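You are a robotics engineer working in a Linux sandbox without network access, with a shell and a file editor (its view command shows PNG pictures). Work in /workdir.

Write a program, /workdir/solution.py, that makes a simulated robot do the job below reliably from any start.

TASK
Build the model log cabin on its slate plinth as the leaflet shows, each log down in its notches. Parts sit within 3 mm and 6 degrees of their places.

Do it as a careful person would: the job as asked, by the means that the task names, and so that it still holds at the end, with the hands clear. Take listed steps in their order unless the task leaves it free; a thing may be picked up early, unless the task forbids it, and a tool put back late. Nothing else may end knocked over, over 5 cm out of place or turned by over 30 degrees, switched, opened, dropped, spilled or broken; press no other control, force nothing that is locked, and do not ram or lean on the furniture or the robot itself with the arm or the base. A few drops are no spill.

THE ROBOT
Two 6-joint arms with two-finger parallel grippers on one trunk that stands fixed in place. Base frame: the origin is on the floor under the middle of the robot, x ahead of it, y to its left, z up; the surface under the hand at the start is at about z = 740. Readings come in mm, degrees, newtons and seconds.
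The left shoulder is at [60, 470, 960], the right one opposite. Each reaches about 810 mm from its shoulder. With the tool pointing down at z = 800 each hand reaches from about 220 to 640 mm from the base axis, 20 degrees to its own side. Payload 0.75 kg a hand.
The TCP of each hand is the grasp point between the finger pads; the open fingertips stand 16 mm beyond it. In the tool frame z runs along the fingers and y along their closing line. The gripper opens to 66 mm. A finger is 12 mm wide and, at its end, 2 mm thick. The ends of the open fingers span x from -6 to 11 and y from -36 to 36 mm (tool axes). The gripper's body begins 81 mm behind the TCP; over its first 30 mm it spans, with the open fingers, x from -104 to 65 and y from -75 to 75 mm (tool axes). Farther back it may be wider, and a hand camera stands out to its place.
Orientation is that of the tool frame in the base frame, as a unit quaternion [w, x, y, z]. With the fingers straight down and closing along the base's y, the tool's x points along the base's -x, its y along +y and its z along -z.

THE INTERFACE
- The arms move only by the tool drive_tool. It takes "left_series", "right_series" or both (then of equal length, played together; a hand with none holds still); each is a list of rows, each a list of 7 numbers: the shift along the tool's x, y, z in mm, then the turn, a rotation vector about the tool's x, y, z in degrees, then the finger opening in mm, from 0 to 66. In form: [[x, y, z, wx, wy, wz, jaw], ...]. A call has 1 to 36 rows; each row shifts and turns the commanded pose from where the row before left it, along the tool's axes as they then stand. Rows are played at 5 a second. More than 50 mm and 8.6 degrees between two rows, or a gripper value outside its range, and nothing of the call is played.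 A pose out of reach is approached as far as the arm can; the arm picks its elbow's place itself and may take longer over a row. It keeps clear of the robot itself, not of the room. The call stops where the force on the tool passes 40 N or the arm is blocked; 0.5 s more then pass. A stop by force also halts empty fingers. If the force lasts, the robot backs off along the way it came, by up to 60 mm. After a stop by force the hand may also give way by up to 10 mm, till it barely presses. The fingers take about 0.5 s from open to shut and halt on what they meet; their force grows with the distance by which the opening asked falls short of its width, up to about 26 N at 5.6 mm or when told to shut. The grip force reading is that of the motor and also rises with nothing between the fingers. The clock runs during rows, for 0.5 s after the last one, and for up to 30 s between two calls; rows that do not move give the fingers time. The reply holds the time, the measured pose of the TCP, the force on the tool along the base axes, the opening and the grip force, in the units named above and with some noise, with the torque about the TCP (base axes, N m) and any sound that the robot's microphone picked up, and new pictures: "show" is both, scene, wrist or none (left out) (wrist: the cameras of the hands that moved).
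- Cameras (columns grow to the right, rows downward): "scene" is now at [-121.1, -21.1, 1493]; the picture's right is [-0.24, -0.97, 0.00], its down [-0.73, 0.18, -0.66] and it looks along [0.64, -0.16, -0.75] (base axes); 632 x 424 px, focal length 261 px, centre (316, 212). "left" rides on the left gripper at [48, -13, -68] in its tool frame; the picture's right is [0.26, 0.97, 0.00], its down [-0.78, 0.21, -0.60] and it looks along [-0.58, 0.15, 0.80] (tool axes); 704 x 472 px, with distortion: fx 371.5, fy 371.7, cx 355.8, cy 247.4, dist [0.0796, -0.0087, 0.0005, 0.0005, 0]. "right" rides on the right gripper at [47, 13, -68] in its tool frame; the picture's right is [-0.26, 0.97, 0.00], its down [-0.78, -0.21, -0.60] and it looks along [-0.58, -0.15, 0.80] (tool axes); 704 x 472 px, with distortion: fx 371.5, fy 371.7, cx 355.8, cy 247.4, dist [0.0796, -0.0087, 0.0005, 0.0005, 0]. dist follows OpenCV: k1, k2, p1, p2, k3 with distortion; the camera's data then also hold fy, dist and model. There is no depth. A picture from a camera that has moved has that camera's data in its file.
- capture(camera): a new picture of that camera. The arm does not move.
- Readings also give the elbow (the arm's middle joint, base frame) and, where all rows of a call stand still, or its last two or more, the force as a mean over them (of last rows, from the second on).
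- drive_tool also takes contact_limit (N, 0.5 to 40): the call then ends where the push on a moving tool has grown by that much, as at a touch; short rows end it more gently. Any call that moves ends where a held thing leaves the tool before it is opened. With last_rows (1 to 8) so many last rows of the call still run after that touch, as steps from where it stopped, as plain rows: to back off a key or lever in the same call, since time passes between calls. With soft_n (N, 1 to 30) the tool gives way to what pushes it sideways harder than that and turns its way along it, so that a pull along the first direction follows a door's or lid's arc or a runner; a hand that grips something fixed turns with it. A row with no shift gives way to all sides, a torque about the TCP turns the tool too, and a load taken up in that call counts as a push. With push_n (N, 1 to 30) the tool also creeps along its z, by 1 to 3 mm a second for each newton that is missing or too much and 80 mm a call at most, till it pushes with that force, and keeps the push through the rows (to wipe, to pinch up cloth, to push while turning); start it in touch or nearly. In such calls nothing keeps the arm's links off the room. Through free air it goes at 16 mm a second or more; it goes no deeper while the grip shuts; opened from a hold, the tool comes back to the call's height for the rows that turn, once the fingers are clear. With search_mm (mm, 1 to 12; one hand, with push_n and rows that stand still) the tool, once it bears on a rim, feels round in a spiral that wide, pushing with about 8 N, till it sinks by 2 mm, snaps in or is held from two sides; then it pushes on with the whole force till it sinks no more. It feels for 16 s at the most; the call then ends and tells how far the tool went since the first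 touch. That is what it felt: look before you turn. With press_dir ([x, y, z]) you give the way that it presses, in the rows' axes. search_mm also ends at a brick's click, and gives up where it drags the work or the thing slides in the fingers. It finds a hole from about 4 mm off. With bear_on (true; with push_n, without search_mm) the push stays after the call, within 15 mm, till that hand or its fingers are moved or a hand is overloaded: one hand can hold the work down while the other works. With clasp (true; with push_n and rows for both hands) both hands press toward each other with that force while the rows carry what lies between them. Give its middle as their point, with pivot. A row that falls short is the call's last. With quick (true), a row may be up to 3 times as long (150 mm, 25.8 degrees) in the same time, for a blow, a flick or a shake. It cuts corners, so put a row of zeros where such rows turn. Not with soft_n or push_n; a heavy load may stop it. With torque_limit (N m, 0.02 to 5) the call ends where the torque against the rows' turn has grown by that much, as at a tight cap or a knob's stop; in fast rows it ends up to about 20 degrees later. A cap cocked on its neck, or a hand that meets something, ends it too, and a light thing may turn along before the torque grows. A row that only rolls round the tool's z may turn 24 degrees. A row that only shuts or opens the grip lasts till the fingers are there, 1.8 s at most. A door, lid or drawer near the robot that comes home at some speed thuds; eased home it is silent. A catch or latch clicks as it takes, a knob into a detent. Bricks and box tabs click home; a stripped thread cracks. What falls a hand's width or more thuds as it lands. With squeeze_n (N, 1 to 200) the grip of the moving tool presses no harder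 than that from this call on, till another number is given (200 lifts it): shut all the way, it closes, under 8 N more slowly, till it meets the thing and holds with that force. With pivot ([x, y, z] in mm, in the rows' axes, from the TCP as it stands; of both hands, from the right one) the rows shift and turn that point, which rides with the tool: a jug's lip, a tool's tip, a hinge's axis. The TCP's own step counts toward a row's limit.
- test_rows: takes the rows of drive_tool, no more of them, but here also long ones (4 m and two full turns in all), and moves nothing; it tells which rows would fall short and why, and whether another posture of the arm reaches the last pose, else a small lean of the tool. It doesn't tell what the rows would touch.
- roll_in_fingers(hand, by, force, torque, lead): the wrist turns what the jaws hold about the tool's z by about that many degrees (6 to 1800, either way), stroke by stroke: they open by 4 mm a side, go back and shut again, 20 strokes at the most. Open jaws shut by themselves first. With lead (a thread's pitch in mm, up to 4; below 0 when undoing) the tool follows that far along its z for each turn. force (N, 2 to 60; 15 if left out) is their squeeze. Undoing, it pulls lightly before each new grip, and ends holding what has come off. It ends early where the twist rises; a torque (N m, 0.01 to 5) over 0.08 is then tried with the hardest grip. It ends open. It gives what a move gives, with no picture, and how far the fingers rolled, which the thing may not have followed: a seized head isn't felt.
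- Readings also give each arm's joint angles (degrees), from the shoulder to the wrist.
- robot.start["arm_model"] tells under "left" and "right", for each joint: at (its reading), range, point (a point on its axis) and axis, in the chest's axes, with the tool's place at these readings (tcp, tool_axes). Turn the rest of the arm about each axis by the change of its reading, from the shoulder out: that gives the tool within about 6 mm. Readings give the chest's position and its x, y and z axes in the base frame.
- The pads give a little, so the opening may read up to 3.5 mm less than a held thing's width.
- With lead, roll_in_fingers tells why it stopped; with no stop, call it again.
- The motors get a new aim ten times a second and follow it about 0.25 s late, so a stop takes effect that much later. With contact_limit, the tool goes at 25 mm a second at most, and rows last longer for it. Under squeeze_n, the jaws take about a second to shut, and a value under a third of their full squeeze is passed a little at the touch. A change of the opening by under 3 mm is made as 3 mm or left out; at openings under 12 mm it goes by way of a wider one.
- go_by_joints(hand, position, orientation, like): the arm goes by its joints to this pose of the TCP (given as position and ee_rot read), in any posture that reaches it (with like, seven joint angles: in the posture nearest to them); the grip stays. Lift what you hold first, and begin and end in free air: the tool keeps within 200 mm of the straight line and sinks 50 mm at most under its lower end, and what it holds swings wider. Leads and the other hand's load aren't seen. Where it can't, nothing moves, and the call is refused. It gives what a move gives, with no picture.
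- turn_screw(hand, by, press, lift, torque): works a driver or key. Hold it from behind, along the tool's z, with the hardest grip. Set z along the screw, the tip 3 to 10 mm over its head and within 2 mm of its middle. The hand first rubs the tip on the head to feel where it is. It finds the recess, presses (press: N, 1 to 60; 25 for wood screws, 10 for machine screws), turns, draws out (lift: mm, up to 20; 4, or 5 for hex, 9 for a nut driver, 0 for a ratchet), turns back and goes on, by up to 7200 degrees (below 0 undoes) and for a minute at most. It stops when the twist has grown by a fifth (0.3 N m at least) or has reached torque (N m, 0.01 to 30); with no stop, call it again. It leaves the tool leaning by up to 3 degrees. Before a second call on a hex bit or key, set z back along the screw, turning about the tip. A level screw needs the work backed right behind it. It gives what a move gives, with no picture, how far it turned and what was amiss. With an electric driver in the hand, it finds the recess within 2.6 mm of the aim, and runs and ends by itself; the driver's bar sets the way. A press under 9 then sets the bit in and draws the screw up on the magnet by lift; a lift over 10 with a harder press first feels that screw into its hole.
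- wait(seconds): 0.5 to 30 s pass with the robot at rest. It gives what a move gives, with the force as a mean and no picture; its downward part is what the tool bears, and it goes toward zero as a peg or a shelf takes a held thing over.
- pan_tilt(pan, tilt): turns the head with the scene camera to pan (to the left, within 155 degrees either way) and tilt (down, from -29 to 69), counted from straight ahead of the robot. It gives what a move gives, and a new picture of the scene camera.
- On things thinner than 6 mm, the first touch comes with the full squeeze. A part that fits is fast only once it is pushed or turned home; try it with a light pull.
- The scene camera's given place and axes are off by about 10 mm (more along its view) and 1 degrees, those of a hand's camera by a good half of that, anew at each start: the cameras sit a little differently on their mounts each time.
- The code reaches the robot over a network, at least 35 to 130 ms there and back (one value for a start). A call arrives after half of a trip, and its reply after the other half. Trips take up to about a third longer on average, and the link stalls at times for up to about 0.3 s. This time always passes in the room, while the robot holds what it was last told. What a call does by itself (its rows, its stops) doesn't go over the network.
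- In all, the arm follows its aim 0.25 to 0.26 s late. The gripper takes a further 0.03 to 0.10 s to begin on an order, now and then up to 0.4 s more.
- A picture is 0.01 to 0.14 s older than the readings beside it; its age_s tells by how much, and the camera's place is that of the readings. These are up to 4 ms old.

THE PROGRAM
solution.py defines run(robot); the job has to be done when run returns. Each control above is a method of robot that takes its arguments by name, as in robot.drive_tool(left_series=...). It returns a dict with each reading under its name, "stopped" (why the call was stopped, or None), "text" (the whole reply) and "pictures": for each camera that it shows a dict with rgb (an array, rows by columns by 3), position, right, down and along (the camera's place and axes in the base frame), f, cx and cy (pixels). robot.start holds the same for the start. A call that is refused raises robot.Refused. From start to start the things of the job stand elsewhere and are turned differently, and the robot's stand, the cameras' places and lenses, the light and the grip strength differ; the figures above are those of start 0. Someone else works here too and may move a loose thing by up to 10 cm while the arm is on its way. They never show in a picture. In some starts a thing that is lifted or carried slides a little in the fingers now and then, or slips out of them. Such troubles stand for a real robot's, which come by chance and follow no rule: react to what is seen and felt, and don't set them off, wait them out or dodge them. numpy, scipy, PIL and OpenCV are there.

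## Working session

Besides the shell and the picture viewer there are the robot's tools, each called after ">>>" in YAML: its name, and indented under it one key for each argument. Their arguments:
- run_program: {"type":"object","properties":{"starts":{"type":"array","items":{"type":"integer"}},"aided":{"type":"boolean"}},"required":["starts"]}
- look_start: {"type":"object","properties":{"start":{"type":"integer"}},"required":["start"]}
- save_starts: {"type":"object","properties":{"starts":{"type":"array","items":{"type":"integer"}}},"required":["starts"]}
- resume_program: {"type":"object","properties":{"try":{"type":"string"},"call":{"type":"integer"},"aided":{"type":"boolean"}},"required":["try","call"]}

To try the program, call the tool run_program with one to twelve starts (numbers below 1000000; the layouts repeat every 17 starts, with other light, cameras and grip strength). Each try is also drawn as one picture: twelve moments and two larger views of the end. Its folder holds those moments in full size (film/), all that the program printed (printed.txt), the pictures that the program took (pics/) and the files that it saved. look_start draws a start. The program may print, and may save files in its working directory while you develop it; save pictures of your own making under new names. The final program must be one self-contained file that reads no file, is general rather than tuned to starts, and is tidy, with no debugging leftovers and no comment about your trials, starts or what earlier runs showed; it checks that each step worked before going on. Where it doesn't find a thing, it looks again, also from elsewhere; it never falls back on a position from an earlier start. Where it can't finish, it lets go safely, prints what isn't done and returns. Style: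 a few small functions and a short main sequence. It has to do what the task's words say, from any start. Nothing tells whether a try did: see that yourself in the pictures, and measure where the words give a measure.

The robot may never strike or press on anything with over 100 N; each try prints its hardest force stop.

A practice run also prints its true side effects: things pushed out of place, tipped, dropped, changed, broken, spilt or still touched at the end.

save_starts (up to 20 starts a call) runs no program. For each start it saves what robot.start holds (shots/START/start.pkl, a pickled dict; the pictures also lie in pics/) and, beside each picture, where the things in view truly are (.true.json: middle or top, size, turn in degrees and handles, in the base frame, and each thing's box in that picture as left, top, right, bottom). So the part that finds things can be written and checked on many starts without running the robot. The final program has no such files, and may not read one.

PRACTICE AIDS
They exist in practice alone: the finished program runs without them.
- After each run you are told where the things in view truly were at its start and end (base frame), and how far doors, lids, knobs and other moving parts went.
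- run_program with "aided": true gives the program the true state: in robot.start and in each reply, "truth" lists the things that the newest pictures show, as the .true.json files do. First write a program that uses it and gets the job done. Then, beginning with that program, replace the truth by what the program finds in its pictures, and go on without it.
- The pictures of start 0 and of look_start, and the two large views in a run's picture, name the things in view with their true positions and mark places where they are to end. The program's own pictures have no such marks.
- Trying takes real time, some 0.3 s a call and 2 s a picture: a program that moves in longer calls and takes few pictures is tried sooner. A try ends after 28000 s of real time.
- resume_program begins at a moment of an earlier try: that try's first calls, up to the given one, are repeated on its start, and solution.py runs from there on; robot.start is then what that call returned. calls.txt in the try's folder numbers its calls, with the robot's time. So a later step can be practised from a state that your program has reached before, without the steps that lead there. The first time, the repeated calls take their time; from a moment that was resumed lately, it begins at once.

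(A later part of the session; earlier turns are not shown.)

```bash
cd /workdir; ls; ls src dev runs; wc -l src/*.py; df -h /workdir | tail -1; free -m
```

```text
dev
pics
runs
shots
solution.py
src
start0
dev:
X_left.pkl
X_right.pkl
ba.py
ba0.pkl
ba1.pkl
base0.py
c13.pkl
core.py
dv.py
exp2.py
exp3.py
fake.py
ikfit.py
jt.py
lag_left.npy
lag_right.npy
m0.png
m1.png
m2.png
mon.sh
off.py
shapes0.py
shapes1.py
surv.py
t1.py
t10.py
t11.py
t12.py
t13.py
t14.py
t15.py
t16.py
t17.py
t18.py
t19.py
t2.py
t20.py
t21.py
t22.py
t23.py
t24.py
t25.py
t26.py
t27.py
t28.py
t29.py
t3.py
t4.py
t5.py
t6.py
t7.py
t8.py
t9.py
tr.py
v.png
v1.png
vw.py

runs:
002_start1
003_start0
004_start0
005_start0
005_start1
006_start1
007_start0
008_start0
009_start10
009_start11
009_start13
009_start3
009_start6
009_start8
010_start8
011_start0
012_start0
012_start1
013_start0
014_start0
014_start1
015_start0
015_start1
016_start0
017_start0
018_start1
018_start2
018_start4
018_start5
019_start10
019_start13
019_start3
019_start6
019_start7
019_start8

src:
a_geometry.py
b_parts.py
build.py
c_arm.py
d_pictures.py
e_bench.py
ed.py
f_finding.py
g_planning.py
h_skills.py
i_main.py
x_arm0.py
x_exp4.py
x_exp5.py
x_exp6.py
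x_exp7.py
x_fix16.py
x_low.py
x_rec.py
   59 src/a_geometry.py
  210 src/b_parts.py
   15 src/build.py
  187 src/c_arm.py
  304 src/d_pictures.py
  119 src/e_bench.py
    5 src/ed.py
  198 src/f_finding.py
   94 src/g_planning.py
  205 src/h_skills.py
  138 src/i_main.py
   64 src/x_arm0.py
   34 src/x_exp4.py
   17 src/x_exp5.py
    9 src/x_exp6.py
   21 src/x_exp7.py
    9 src/x_fix16.py
    8 src/x_low.py
   40 src/x_rec.py
 1736 total
/dev/vda        252G  2.3G   79G   3% /
               total        used        free      shared  buff/cache   available
Mem:            3984         331        3551          13         324        3653
Swap:              0           0           0
```

```bash
cd /workdir/src; cat a_geometry.py b_parts.py c_arm.py
```

```text
"""Builds the model log cabin from the parts on the table, guided by the hand cameras. Units: mm and degrees."""
import itertools
from collections import namedtuple
from contextlib import suppress
from functools import cache, cached_property

import cv2
import numpy as np
from numpy.linalg import inv, norm
from scipy.linalg import block_diag
from scipy.spatial import ConvexHull
from scipy.spatial.distance import cdist
from scipy.spatial.transform import Rotation

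X, Y, Z = np.eye(3)


class Failed(Exception):
    """A step did not work."""


# ---------------------------------------------------------------- geometry

def unit(v):
    return v / np.maximum(norm(v, axis=-1, keepdims=True), 1e-9)


def rot(v):
    return Rotation.from_rotvec(np.radians(v).reshape(-1, 3)).as_matrix().reshape(np.shape(v) + (3,))


def pose(p=(0, 0, 0), R=np.eye(3)):
    T = np.zeros(np.broadcast_shapes(np.shape(p)[:-1], R.shape[:-2]) + (4, 4))
    T[..., :3, :3], T[..., :3, 3], T[..., 3, 3] = R, p, 1
    return T


def turn(v):
    return pose(R=rot(v))


def apply(T, p):
    return np.asarray(p) @ np.swapaxes(T[..., :3, :3], -1, -2) + (T[..., None, :3, 3] if np.ndim(p) > 1 else T[..., :3, 3])


def nudge(T, d):
    """T shifted by d[:3] and turned by d[3:6] about its own origin."""
    return pose(T[..., :3, 3] + d[..., :3], rot(d[..., 3:6]) @ T[..., :3, :3])


def offset(A, B):
    """The nudge that takes B to A."""
    R = A[..., :3, :3] @ np.swapaxes(B[..., :3, :3], -1, -2)
    return np.concatenate([A[..., :3, 3] - B[..., :3, 3], Rotation.from_matrix(R).as_rotvec(degrees=True)], -1)


def meet(eye, rays, height):
    """Where rays from the eye come down to a height."""
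    return eye + rays * ((height - eye[2]) / np.minimum(rays[..., 2], -1e-3))[..., None]


# ---------------------------------------------------------------- the kit

TABLE = 740.
FLOORS = TABLE + np.array([0, 9.3, 16.2])  # the table, the trays and the slate
WOOD, LOG, SLATE, WHITE, PAPER, GREY, PALE, RED, GREEN, GOLD, BLUE, BLACK, MASK = range(13)
# For each paint: log(red / green), log(green / blue), the spread of these, and its usual brightness.
PAINT = np.array([[.22, .32, .07, 150], [.48, .33, .09, 130], [-.05, .03, .05, 105], [.02, .03, .05, 200],
                  [.02, .01, .05, 210], [-.02, -.04, .05, 100], [-.02, -.02, .05, 130], [.72, .17, .13, 90],
                  [-.3, .25, .1, 85], [.2, 1., .3, 140], [-.4, -.55, .25, 80], [.02, .03, .15, 35],
                  [.02, .03, .15, 35]], np.float32)
PAD = np.array([3.3, 0, 9.])  # where a part sits between the fingers, in the tool frame


class Shape:
    """A union of painted convex pieces, each given by its corners."""

    def __init__(self, pieces):
        self.pieces = [(paint, ConvexHull(corners)) for paint, corners in pieces]
        self.paints = np.array([paint for paint, _ in pieces])
        self.corners = np.vstack([corners for _, corners in pieces])
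        self.low, self.high = self.corners.min(0), self.corners.max(0)
        self.size = norm(self.high - self.low)
        self.faces = [h.equations[np.unique(h.equations.round(3) + 0., axis=0, return_index=True)[1]]
                      for _, h in self.pieces]
        self.starts = np.cumsum([0] + [len(f) for f in self.faces[:-1]])
        self.planes = np.vstack(self.faces).astype(np.float32)

    def distances(self, p):
        """How far the points lie outside each piece."""
        return np.maximum.reduceat(p @ self.planes[:, :3].T + self.planes[:, 3], self.starts, 1)

    def paint_at(self, p):
        d = self.distances(p)
        return np.where(d.min(1) < 1e-3, self.paints[d.argmin(1)], -1)

    @cached_property
    def edges(self):
        """Points along the edges that can show, and the edges' directions there."""
        points, ways = [], []
        for (_, hull), faces in zip(self.pieces, self.faces):
            on = np.abs(hull.points @ faces[:, :3].T + faces[:, 3]) < 1e-3
            for i, j in zip(*np.nonzero(np.triu(on.T.astype(int) @ on, 1) > 1)):
                a, b = max(itertools.combinations(hull.points[on[:, i] & on[:, j]], 2), key=lambda e: norm(e[0] - e[1]))
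                n = int(min(norm(b - a) / 2 + .4, 12 + norm(b - a) / 8))
                points += [a + (b - a) * (s + .5) / n for s in range(n)]
                ways += [unit(b - a)] * n
        points, ways = np.array(points), np.array(ways)
        side = .2 * unit(np.cross(ways, [.31, .57, .76]))
        ring = np.array([self.paint_at(points + np.cos(t) * side + np.sin(t) * np.cross(ways, side))
                         for t in np.arange(24) * np.pi / 12])
        air = (ring < 0).sum(0)
        shows = (air > 0) & ((air != 12) | (np.where(ring < 0, 99, ring).min(0) != ring.max(0)))
        return points[shows], ways[shows]

    @cached_property
    def skin(self):
        """Points spread over the surface in random order, with their normals and paints."""
        rng = np.random.default_rng(0)
        corners = np.vstack([h.points[h.simplices] for _, h in self.pieces])
        normals = np.vstack([h.equations[:, :3] for _, h in self.pieces])
        paints = np.concatenate([[paint] * len(h.simplices) for paint, h in self.pieces])
        area = norm(np.cross(corners[:, 1] - corners[:, 0], corners[:, 2] - corners[:, 0]), axis=1)
        share = area / np.sqrt(np.bincount(paints, area)[paints]) * (paints != MASK)
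        k = rng.choice(len(area), 4000, p=share / share.sum())
        points = np.einsum('nk,nkc->nc', rng.dirichlet([.7] * 3, len(k)), corners[k])
        bare = np.flatnonzero(self.paint_at(points + .3 * normals[k]) < 0)[:600]
        return points[bare], normals[k[bare]], paints[k[bare]]

    def cast(self, T, rays):
        """Depth, paint and normal of the first surface on each ray; T is the pose in the camera's frame."""
        normals = (self.planes[:, :3] @ T[:3, :3].T).astype(np.float32)
        slope = rays.astype(np.float32) @ normals.T + np.float32(1e-12)
        t = (normals @ T[:3, 3] - self.planes[:, 3]).astype(np.float32) / slope
        front = np.where(slope < 0, t, -np.inf)
        enter = np.maximum.reduceat(front, self.starts, 1)
        leave = np.minimum.reduceat(np.where(slope < 0, np.inf, t), self.starts, 1)
        enter[(enter > leave) | (enter < 0)] = np.inf
        depth = enter.min(1)
        return depth, self.paints[enter.argmin(1)], normals[(front == depth[:, None]).argmax(1)]


class Kind(Shape):
    """A sort of thing: how many there are, the paint it is spotted by, the ways it can rest and the turns that leave it
    looking the same, how it can be gripped, and how deep it goes into its seat."""

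    def __init__(self, name, count, paint, pieces, rests=(), alike=(), grips=(), entry=0):
        super().__init__(pieces)
        self.name, self.count, self.paint, self.grips, self.entry = name, count, paint, grips, entry
        self.rests, self.alike = rot([0 * Z, *rests]), turn([0 * Z, *alike])
        if grips:
            tools, self.widths, self.costs = map(np.array, zip(*grips))
            self.tools = self.alike[:, None] @ tools


def grips(points, width, leans, about=(0, 0, 0), cost=0.):
    """Tool pose in a part's frame, width and cost of grips from above that close along y, lean about that line and are
    then turned by about."""
    return [(pose(point, rot(about) @ rot(lean * Y) @ rot(spin * Z) @ rot(180 * Y)) @ pose(-PAD), width, cost)
            for point in points for lean in leans for spin in (0, 180)]


def box(x, y, z):
    return np.array(list(itertools.product(*[v if np.ndim(v) else (-v, v) for v in (x, y, z)])), float)


def lathe(radii, heights):
    return np.array([(r * np.cos(t), r * np.sin(t), z) for r, z in np.broadcast(radii, heights)
                     for t in np.arange(12) * np.pi / 6])


def frame(paint, outer, inner, z, at=(0, 0, 0)):
    walls = box(outer[0], (inner[1], outer[1]), z), box((inner[0], outer[0]), inner[1], z)
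    return [(paint, wall * [s, s, 1] + at) for wall in walls for s in (1, -1)]


def between_notches(half, notch):
    return (-half, -notch - 10.6), (10.6 - notch, notch - 10.6), (notch + 10.6, half)


def log(half, notch, at=(0, 0, 0)):
    ribs = [np.vstack([box(x, 8.85, [s * 5.]), box(x, 4.5, [s * 9.35])])
            for x in between_notches(half, notch) for s in (1, -1)]
    return [(LOG, piece + at) for piece in [np.vstack([box(half, 9.85, 4), box(half, 8.85, 5)]), *ribs]]


def log_kind(name, count, half, notch):
    holds = [grip for x in (0, notch - 21, 21 - notch) for roll in (0, 45, 90, 135) for lean in range(-30, 31, 15)
             for grip in grips([rot(roll * X) @ (x, 0, abs(lean) / 10)], 19.7, [lean], roll * X, 3 * (x != 0) + (lean / 25) ** 2)]
    return Kind(name, count, LOG, log(half, notch), [45 * X, 90 * X, 135 * X], [180 * X, 180 * Y, 180 * Z], holds, 4.4)


def gable():
    feet = [box(x, 9.65, (0, 4.3)) for x in between_notches(62.5, 40.15)]
    side = np.vstack([box([10.8], 9.65, (4.3, 44.7)), box([62.5], 9.65, (4.3, 13.5))])
    return [(LOG, piece) for piece in [box(10.8, 9.65, (4.3, 28.9)), side, side * [-1, 1, 1], *feet]]


def roof():
    side = np.vstack([box(90.2, [0], (43.9, 47.9)), box(90.2, [70.2], [4.3]), box(90.2, [68.5], [0])])
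    return [(GREY, side), (GREY, side * [1, -1, 1]), (RED, box((-90, 31.8), 5.7, (43.9, 62.8))),
            (PALE, box(11.5, 11.5, (38, 50)) + 52 * X), *frame(PALE, (16.1, 16.1), (11.5, 11.5), (38, 60.8), 52 * X)]


def flagpole():
    bands = (WHITE, 0, 92.1), (GOLD, 92.1, 103.7), (BLUE, 103.7, 116.3), (WHITE, 116.3, 124)
    ball = np.radians(range(-75, 76, 30))
    return [(paint, lathe(4.15, z)) for paint, *z in bands] + [(GOLD, lathe(4.9 * np.cos(ball), 126.9 + 4.9 * np.sin(ball)))]


def plinth():
    return [(SLATE, box(120, (-107.2, 82.6), (3.5, 16.2))), *log(80, 58, (0, 40.15, SILL)), *log(80, 58, (0, -40.15, SILL)),
            (WHITE, lathe(11.2, (16.2, 34.8)) + SOCKET), (BLACK, lathe(4.4, (34, 34.82)) + SOCKET),
            *frame(WHITE, (21.5, 7.7), (17.5, 3.5), (16.2, 26.6), SLOT), (WHITE, box(21.4, (-80.6, -66.4), (16.2, 21.6)))]


def finger(side, gap=0):
    def section(z, back, strut):
        middle, half, face = 3.61 - .077 * (16 - z), 4.8 + .282 * (16 - z), .1 * (15 - z)
        return box((middle + strut * half, middle + strut * (half - 9.6)), (face, back), [z])
    struts = [(BLACK, np.vstack([section(z, back, s) for z, back in ((15.64, 2.1), (-29.85, 21.75), (-42, 26.2))]))
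              for s in (1, -1)]
    knuckle = np.vstack([box((-x, x), (2, 28), [z]) for x, z in ((21, -36), (30, -46), (34, -55), (34, -66), (28, -82))])
    return [(paint, (piece + gap / 2 * Y) * [1, side, 1]) for paint, piece in [*struts, (MASK, knuckle)]]


# The plinth's frame lies on the table under the middle of the cabin; the door faces -y.
SILL, COURSE, SOCKET, SLOT = 16.65, 10., np.array([-97.1, -84.4, 0]), np.array([0, -58.7, 0])
PLINTH = Kind('plinth', 1, SLATE, plinth())
LEAFLET = Kind('leaflet', 1, PAPER, [(PAPER, np.vstack([box((0, 3), 210, [0]), box((148, 151), 210, [259])])),
                                     (MASK, np.vstack([box((3, 178), 210, [0]), box([151], 210, [259])]))])
LONG = log_kind('long log', 7, 80, 58)
SHORT = log_kind('short log', 6, 62.5, 40.15)
GABLE = Kind('gable', 2, LOG, gable(), [90 * X], [180 * Z], entry=4.4,
             grips=grips([19 * Z], 19.3, range(-30, 31, 15)) + grips([14.5 * Z], 28.9, [0], 90 * X, cost=3)
             + grips([(32, 0, 17), (-32, 0, 17)], 19.3, range(0, 360, 30), cost=3))
ROOF = Kind('roof', 1, RED, roof(), entry=5, grips=grips([(2, 0, 56)], 11.4, range(-30, 31, 15)))
DOOR = Kind('door', 1, GREEN, [(GREEN, box(16.7, 2.86, (0, 57.5))), (WHITE, box(9.3, 2.9, (35, 51)))], [90 * X], [180 * Z],
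            entry=9.3, grips=grips([48 * Z], 33.4, range(-60, 61, 10), 90 * Z) + grips([(0, 4.5, 40)], 33.4, [90], 90 * Z, 3)
            + grips([50 * Z], 5.7, range(-60, 61, 20)) + grips([10 * Z], 5.7, range(90, 271, 30), cost=2))
CHIMNEY = Kind('chimney', 1, RED, [(RED, box(10.9, 10.9, (0, 43.5))), (WHITE, box(13, 13, (43.5, 47)))], [87 * X],
               [a * Z for a in (90, 180, 270)], entry=10.5,
               grips=grips([44 * Z], 26, range(-90, 91, 15)) + grips([12 * Z], 21.8, range(60, 301, 30), cost=2))
FLAGPOLE = Kind('flagpole', 1, BLUE, flagpole(), [90 * X], [a * Z for a in range(20, 360, 20)], entry=17.5,
                grips=grips([70 * Z, 108 * Z], 8.2, range(0, 121, 15)))
STANDS = {DOOR: Kind('door holder', 0, WOOD, frame(MASK, (22.8, 8.7), (19, 5), (0, 10.2))),
          FLAGPOLE: Kind('pole holder', 0, WOOD, frame(MASK, (14, 14), (5, 5), (0, 19.5)))}
KINDS = [PLINTH, LEAFLET, ROOF, CHIMNEY, DOOR, FLAGPOLE, GABLE, LONG, SHORT]
FINGERS = {side: Shape(finger(side)) for side in (1, -1)}
PALM = Shape([(BLACK, box(38, 75, (-112, -81))), (BLACK, box((-104, 65), 32, (-230, -81)))])


Step = namedtuple('Step', 'kind seat bearers')


def leaflet_steps():
    """The parts in the leaflet's order, each with its pose in the plinth's frame and the steps that it rests on."""
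    steps, eaves = [], SILL + 6 * COURSE + 1
    for course in range(1, 7):
        z, below = SILL + course * COURSE, range(len(steps))[-2:]
        steps += [Step(SHORT, pose((58 * s, 0, z), rot(90 * Z)), below) if course % 2
                  else Step(LONG, pose((0, 40.15 * s, z)), below) for s in (1, -1)]
    return steps + [Step(DOOR, pose(SLOT + 17.3 * Z), ()),
                    *(Step(GABLE, pose((x, 0, eaves), rot(90 * Z)), (10, 11)) for x in (58, -58)),
                    Step(LONG, pose((eaves + 33.9) * Z), (13, 14)), Step(ROOF, pose((eaves + 9) * Z), (13, 14, 15)),
                    Step(CHIMNEY, pose((52, 0, eaves + 59.1)), (16,)), Step(FLAGPOLE, pose(SOCKET + 17.3 * Z), ())]


STEPS = leaflet_steps()


# ---------------------------------------------------------------- the arms

LOWEST, HIGHEST = np.array([-170, -60, 18, -165, 12, -168]), np.array([170, 76, 160, 165, 120, 168])
SAG = np.array([0, 1.1, .2, 0, 0, 0])  # how far a joint hangs behind its aim
SLACK = np.array([.6, 1.3, .7, .3, .3, .3])  # how far a joint's aim must turn back before the joint follows
BODY = np.array([(x, y, -99, 23) for x in (-20, 20) for y in range(-58, 59, 29)]
                + [(50, -8, -76, 24), (50, 8, -76, 24), (-50, 0, -112, 35), (-78, 0, -108, 35), (-70, 0, -140, 35),
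                   (0, 0, -135, 48), (0, 0, -170, 48), (0, 0, -205, 45)])


def hand_balls(gap):
    """Balls (x, y, z, radius) in the tool frame that cover the hand."""
    balls = []
    for back in (1.2, 4, 8, 13, 20, 29, 40, 54, 70, 86):
        radius, half = min(1.05 + .215 * back, 14), max(8.5, 5.5 + .282 * back)
        balls += [(2.6 - .04 * back + x * (half - .8 * radius), y * (gap / 2 + radius), 16 - back, radius)
                  for x in (-1, 0, 1) for y in (-1, 1)]
    return np.vstack([balls, BODY])


def strain(q):
    """What a posture costs: more near full stretch or a straight wrist, infinite beyond the joints' ranges."""
    cost = (np.maximum(55 - q[..., 2], 0) / 15) ** 2 + (np.maximum(30 - q[..., 4], 0) / 15) ** 2 + (q[..., 5] / 160) ** 6
    return np.where(((q > LOWEST) & (q < HIGHEST)).all(-1), cost, np.inf)


class Arm:
    """One arm. q holds the joint angles as read and aim as commanded; error is what the pictures have taught about
    the arm's base, the zeros of its joints and the camera's mount."""

    def __init__(self, robot, name):
        self.robot, self.name = robot, name
        model = robot.start['arm_model'][name]
        points = np.vstack([np.array(model['point'])[[1, 3, 5]], model['tcp']])
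        self.shoulder = points[0] + robot.start['chest position']
        self.lengths = norm(np.diff(points, axis=0), axis=1)
        self.error, self.jaw = np.zeros(18), 66.
        self.load = self.grip = self.hold = None
        self.read(robot.start)
        self.aim = self.q
        self.mount = inv(self.pose) @ camera_pose(robot.start['pictures'][name])
        self.colours, self.balance = [], None
        self.home = self.ik(pose((340, .68 * self.shoulder[1], 980), rot(180 * Y)))

    def elbow_and_wrist(self, q):
        a = np.radians(q)[..., None]
        out = np.cos(a[..., 0, :]) * X + np.sin(a[..., 0, :]) * Y
        upper, fore = (np.sin(t) * out + np.cos(t) * Z for t in (a[..., 1, :], a[..., 1, :] + a[..., 2, :]))
        elbow = self.shoulder + self.lengths[0] * upper
        return elbow, elbow + self.lengths[1] * fore

    def fk(self, q):
        wrist = Rotation.from_euler('XYX', q[..., 3:], degrees=True).as_matrix()
        R = rot(q[..., :1] * Z) @ rot((q[..., 1:2] + q[..., 2:3] - 90) * Y) @ wrist @ rot(90 * Y)
        return pose(self.elbow_and_wrist(q)[1] + self.lengths[2] * R[..., 2], R)

    def ik(self, T):
        upper, fore, hand = self.lengths
        w = T[..., :3, 3] - hand * T[..., :3, 2] - self.shoulder
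        bend = np.arccos(np.clip(((w ** 2).sum(-1) - upper ** 2 - fore ** 2) / (2 * upper * fore), -1, 1))
        lean = np.arctan2(norm(w[..., :2], axis=-1), w[..., 2]) - np.arctan2(fore * np.sin(bend), upper + fore * np.cos(bend))
        q = np.degrees(np.stack([np.arctan2(w[..., 1], w[..., 0]), lean, bend], -1))
        R = rot((90 - q[..., 1:2] - q[..., 2:]) * Y) @ rot(-q[..., :1] * Z) @ T[..., :3, :3] @ rot(-90 * Y)
        wrist = [np.arctan2(R[..., 1, 0], -R[..., 2, 0]), np.arccos(np.clip(R[..., 0, 0], -1, 1)),
                 np.arctan2(R[..., 0, 1], R[..., 0, 2])]
        return np.concatenate([q, np.degrees(np.stack(wrist, -1))], -1)

    def base(self, error):
        return nudge(pose(self.shoulder), error) @ pose(-self.shoulder)

    def camera(self, q, error):
        return self.base(error) @ self.fk(q + error[..., 6:12]) @ nudge(np.eye(4), error[..., 12:]) @ self.mount

    def tool(self, q):
        """Where the tool truly is at these readings."""
        return self.base(self.error) @ self.fk(q + self.error[6:12])

    def solve(self, T):
        """The readings at which the tool truly is at T."""
        return self.ik(inv(self.base(self.error)) @ T) - self.error[6:12]

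    @property
    def eye(self):
        return nudge(np.eye(4), self.error[12:]) @ self.mount

    @property
    def pose(self):
        return self.tool(self.q)

    @property
    def at_home(self):
        return norm(self.q - self.home) < 6

    def balls(self, q, gap, loaded=False):
        """Centres, for each posture, and radii of balls that cover the hand, the forearm and maybe the load."""
        hand = hand_balls(gap)
        if loaded and self.load:
            hand = np.vstack([hand, np.c_[apply(self.hold, self.load.kind.skin[0][:150]), np.full(150, 2)]])
        forearm = np.linspace(*self.elbow_and_wrist(q), 7, axis=-2)[..., 1:-1, :]
        return np.concatenate([apply(self.tool(q), hand[:, :3]), forearm], -2), np.r_[hand[:, 3], [40] * 5]

    def read(self, reply):
        facing = Rotation.from_quat(np.roll(reply[self.name + '_ee_rot'], -1)).as_matrix()
        self.q = self.ik(pose(reply[self.name + '_position'], facing))
        self.gap = reply[self.name + '_finger_gap']
        if self.load:
            self.load.T = self.pose @ self.hold

    def ramp(self, postures, stride=45):
        """Steps, each short enough for one row, from the first of these postures through the others."""
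        path = []
        for a, b in itertools.pairwise(postures):
            T = self.fk(np.linspace(a, b, 11))
            shift, swing = 10 * norm(offset(T[1:], T[:-1]).reshape(-1, 2, 3), axis=2).max(0)
            path += list(np.linspace(a, b, 2 + int(max(shift, 5.5 * swing, 4 * np.abs(b - a).max()) / stride))[1:])

    def rows(self, path):
        T = self.fk(np.array([self.aim, *path]))
        steps = offset(inv(T[:-1]) @ T[1:], np.eye(4)).round(5)
        return {self.name + '_series': np.c_[steps, np.full(len(path), self.jaw)].tolist()}

    def play(self, aims, stride=45):
        """Drives through these aims, and checks that nothing stopped the arm and that the load is still held."""
        path = self.ramp([self.aim, *aims], stride)
        for first in range(0, len(path), 36):
            leg = path[first:first + 36]
            reply = self.robot.drive_tool(**self.rows(leg))
            self.read(reply)
            self.aim = self.q - SAG if reply['stopped'] else leg[-1]
            if reply['stopped']: P('STOPPED', reply['text']) ##
            if self.load and self.gap < self.load.kind.widths[self.grip] / 3:
                self.load = None
                raise Failed(f'the {self.name} hand lost its part')
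            if reply['stopped']:
                raise Failed(f'the {self.name} arm stopped: {reply["stopped"]}')

    def move(self, postures):
        """Goes through these postures, allowing for sag and friction."""
        path = self.ramp([self.q, *postures], 40)
        aims = path - SAG + SLACK / 2 * np.tanh(5 * np.diff([self.q, *path], axis=0))
        self.play([*aims, aims[-1]])

    def set_jaw(self, gap):
        self.jaw = float(np.clip(gap, 0, 66))
        self.play([self.aim] * 2)

    def resync(self):
        """Makes sure that the robot's aim is the one reckoned here, which a stop leaves in doubt."""
        T = self.fk(self.aim)
        self.read(self.robot.go_by_joints(hand=self.name, position=T[:3, 3].tolist(),
                                          orientation=np.roll(Rotation.from_matrix(T[:3, :3]).as_quat(), 1).tolist()))

    def allows(self, postures):
        """Whether the robot would go through these postures without meeting itself."""
        path = self.ramp([self.aim, *postures])
        return not any('fall short' in key for key in self.robot.test_rows(**self.rows(path[::-len(path) // 30][::-1])))

    def to_go(self, goal, way, point):
        """How far a point of the tool has yet to go along the way, and the nudge that would bring it into line."""
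        off = offset(goal @ pose(point), self.pose @ pose(point))
        return off[:3] @ way, off - np.r_[(off[:3] @ way) * way, 0, 0, 0]

    def take_up_slack(self, way):
        """Turns the aims of the big joints till each one that a move along the way needs has begun to follow."""
        onward = (self.solve(pose(way) @ self.pose) - self.q) * [1, 1, 1, 0, 0, 0]
        behind = np.sign(onward) * (np.abs(onward) > .06)
        for _ in range(12):
            if not behind.any():
                break
            step, before = .2 * SLACK + np.maximum(behind * (self.q - SAG - self.aim), 0), self.q
            self.play([self.aim + step * behind])
            P('    slack', behind[:3], self.aim - self.q, self.pose[:3, 3]) ##
            behind *= behind * (self.q - before) < .4 * step

    def creep(self, step, off, point):
        """One short step that also makes up for a part of the nudge off. Friction holds the big joints back, so
        small errors are left to the wrist."""
        aim = self.tool(self.aim) @ pose(point)
        lever, axis = aim[:3, 3] - self.elbow_and_wrist(self.aim)[1], aim[:3, 2]
        spin = (off[3:] @ axis) * axis
        tilt = unit(off[3:] - spin) * max(norm(off[3:] - spin) - .6, 0)
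        lean = .7 * np.degrees(np.cross(lever, off[:3])) / (lever @ lever)
        mend = .75 * off if norm(off[:3]) > 2.2 else .45 * np.r_[off[:3], spin + tilt + lean]
        self.play([self.solve(nudge(pose(step) @ aim, mend) @ pose(-point))], 8)
```

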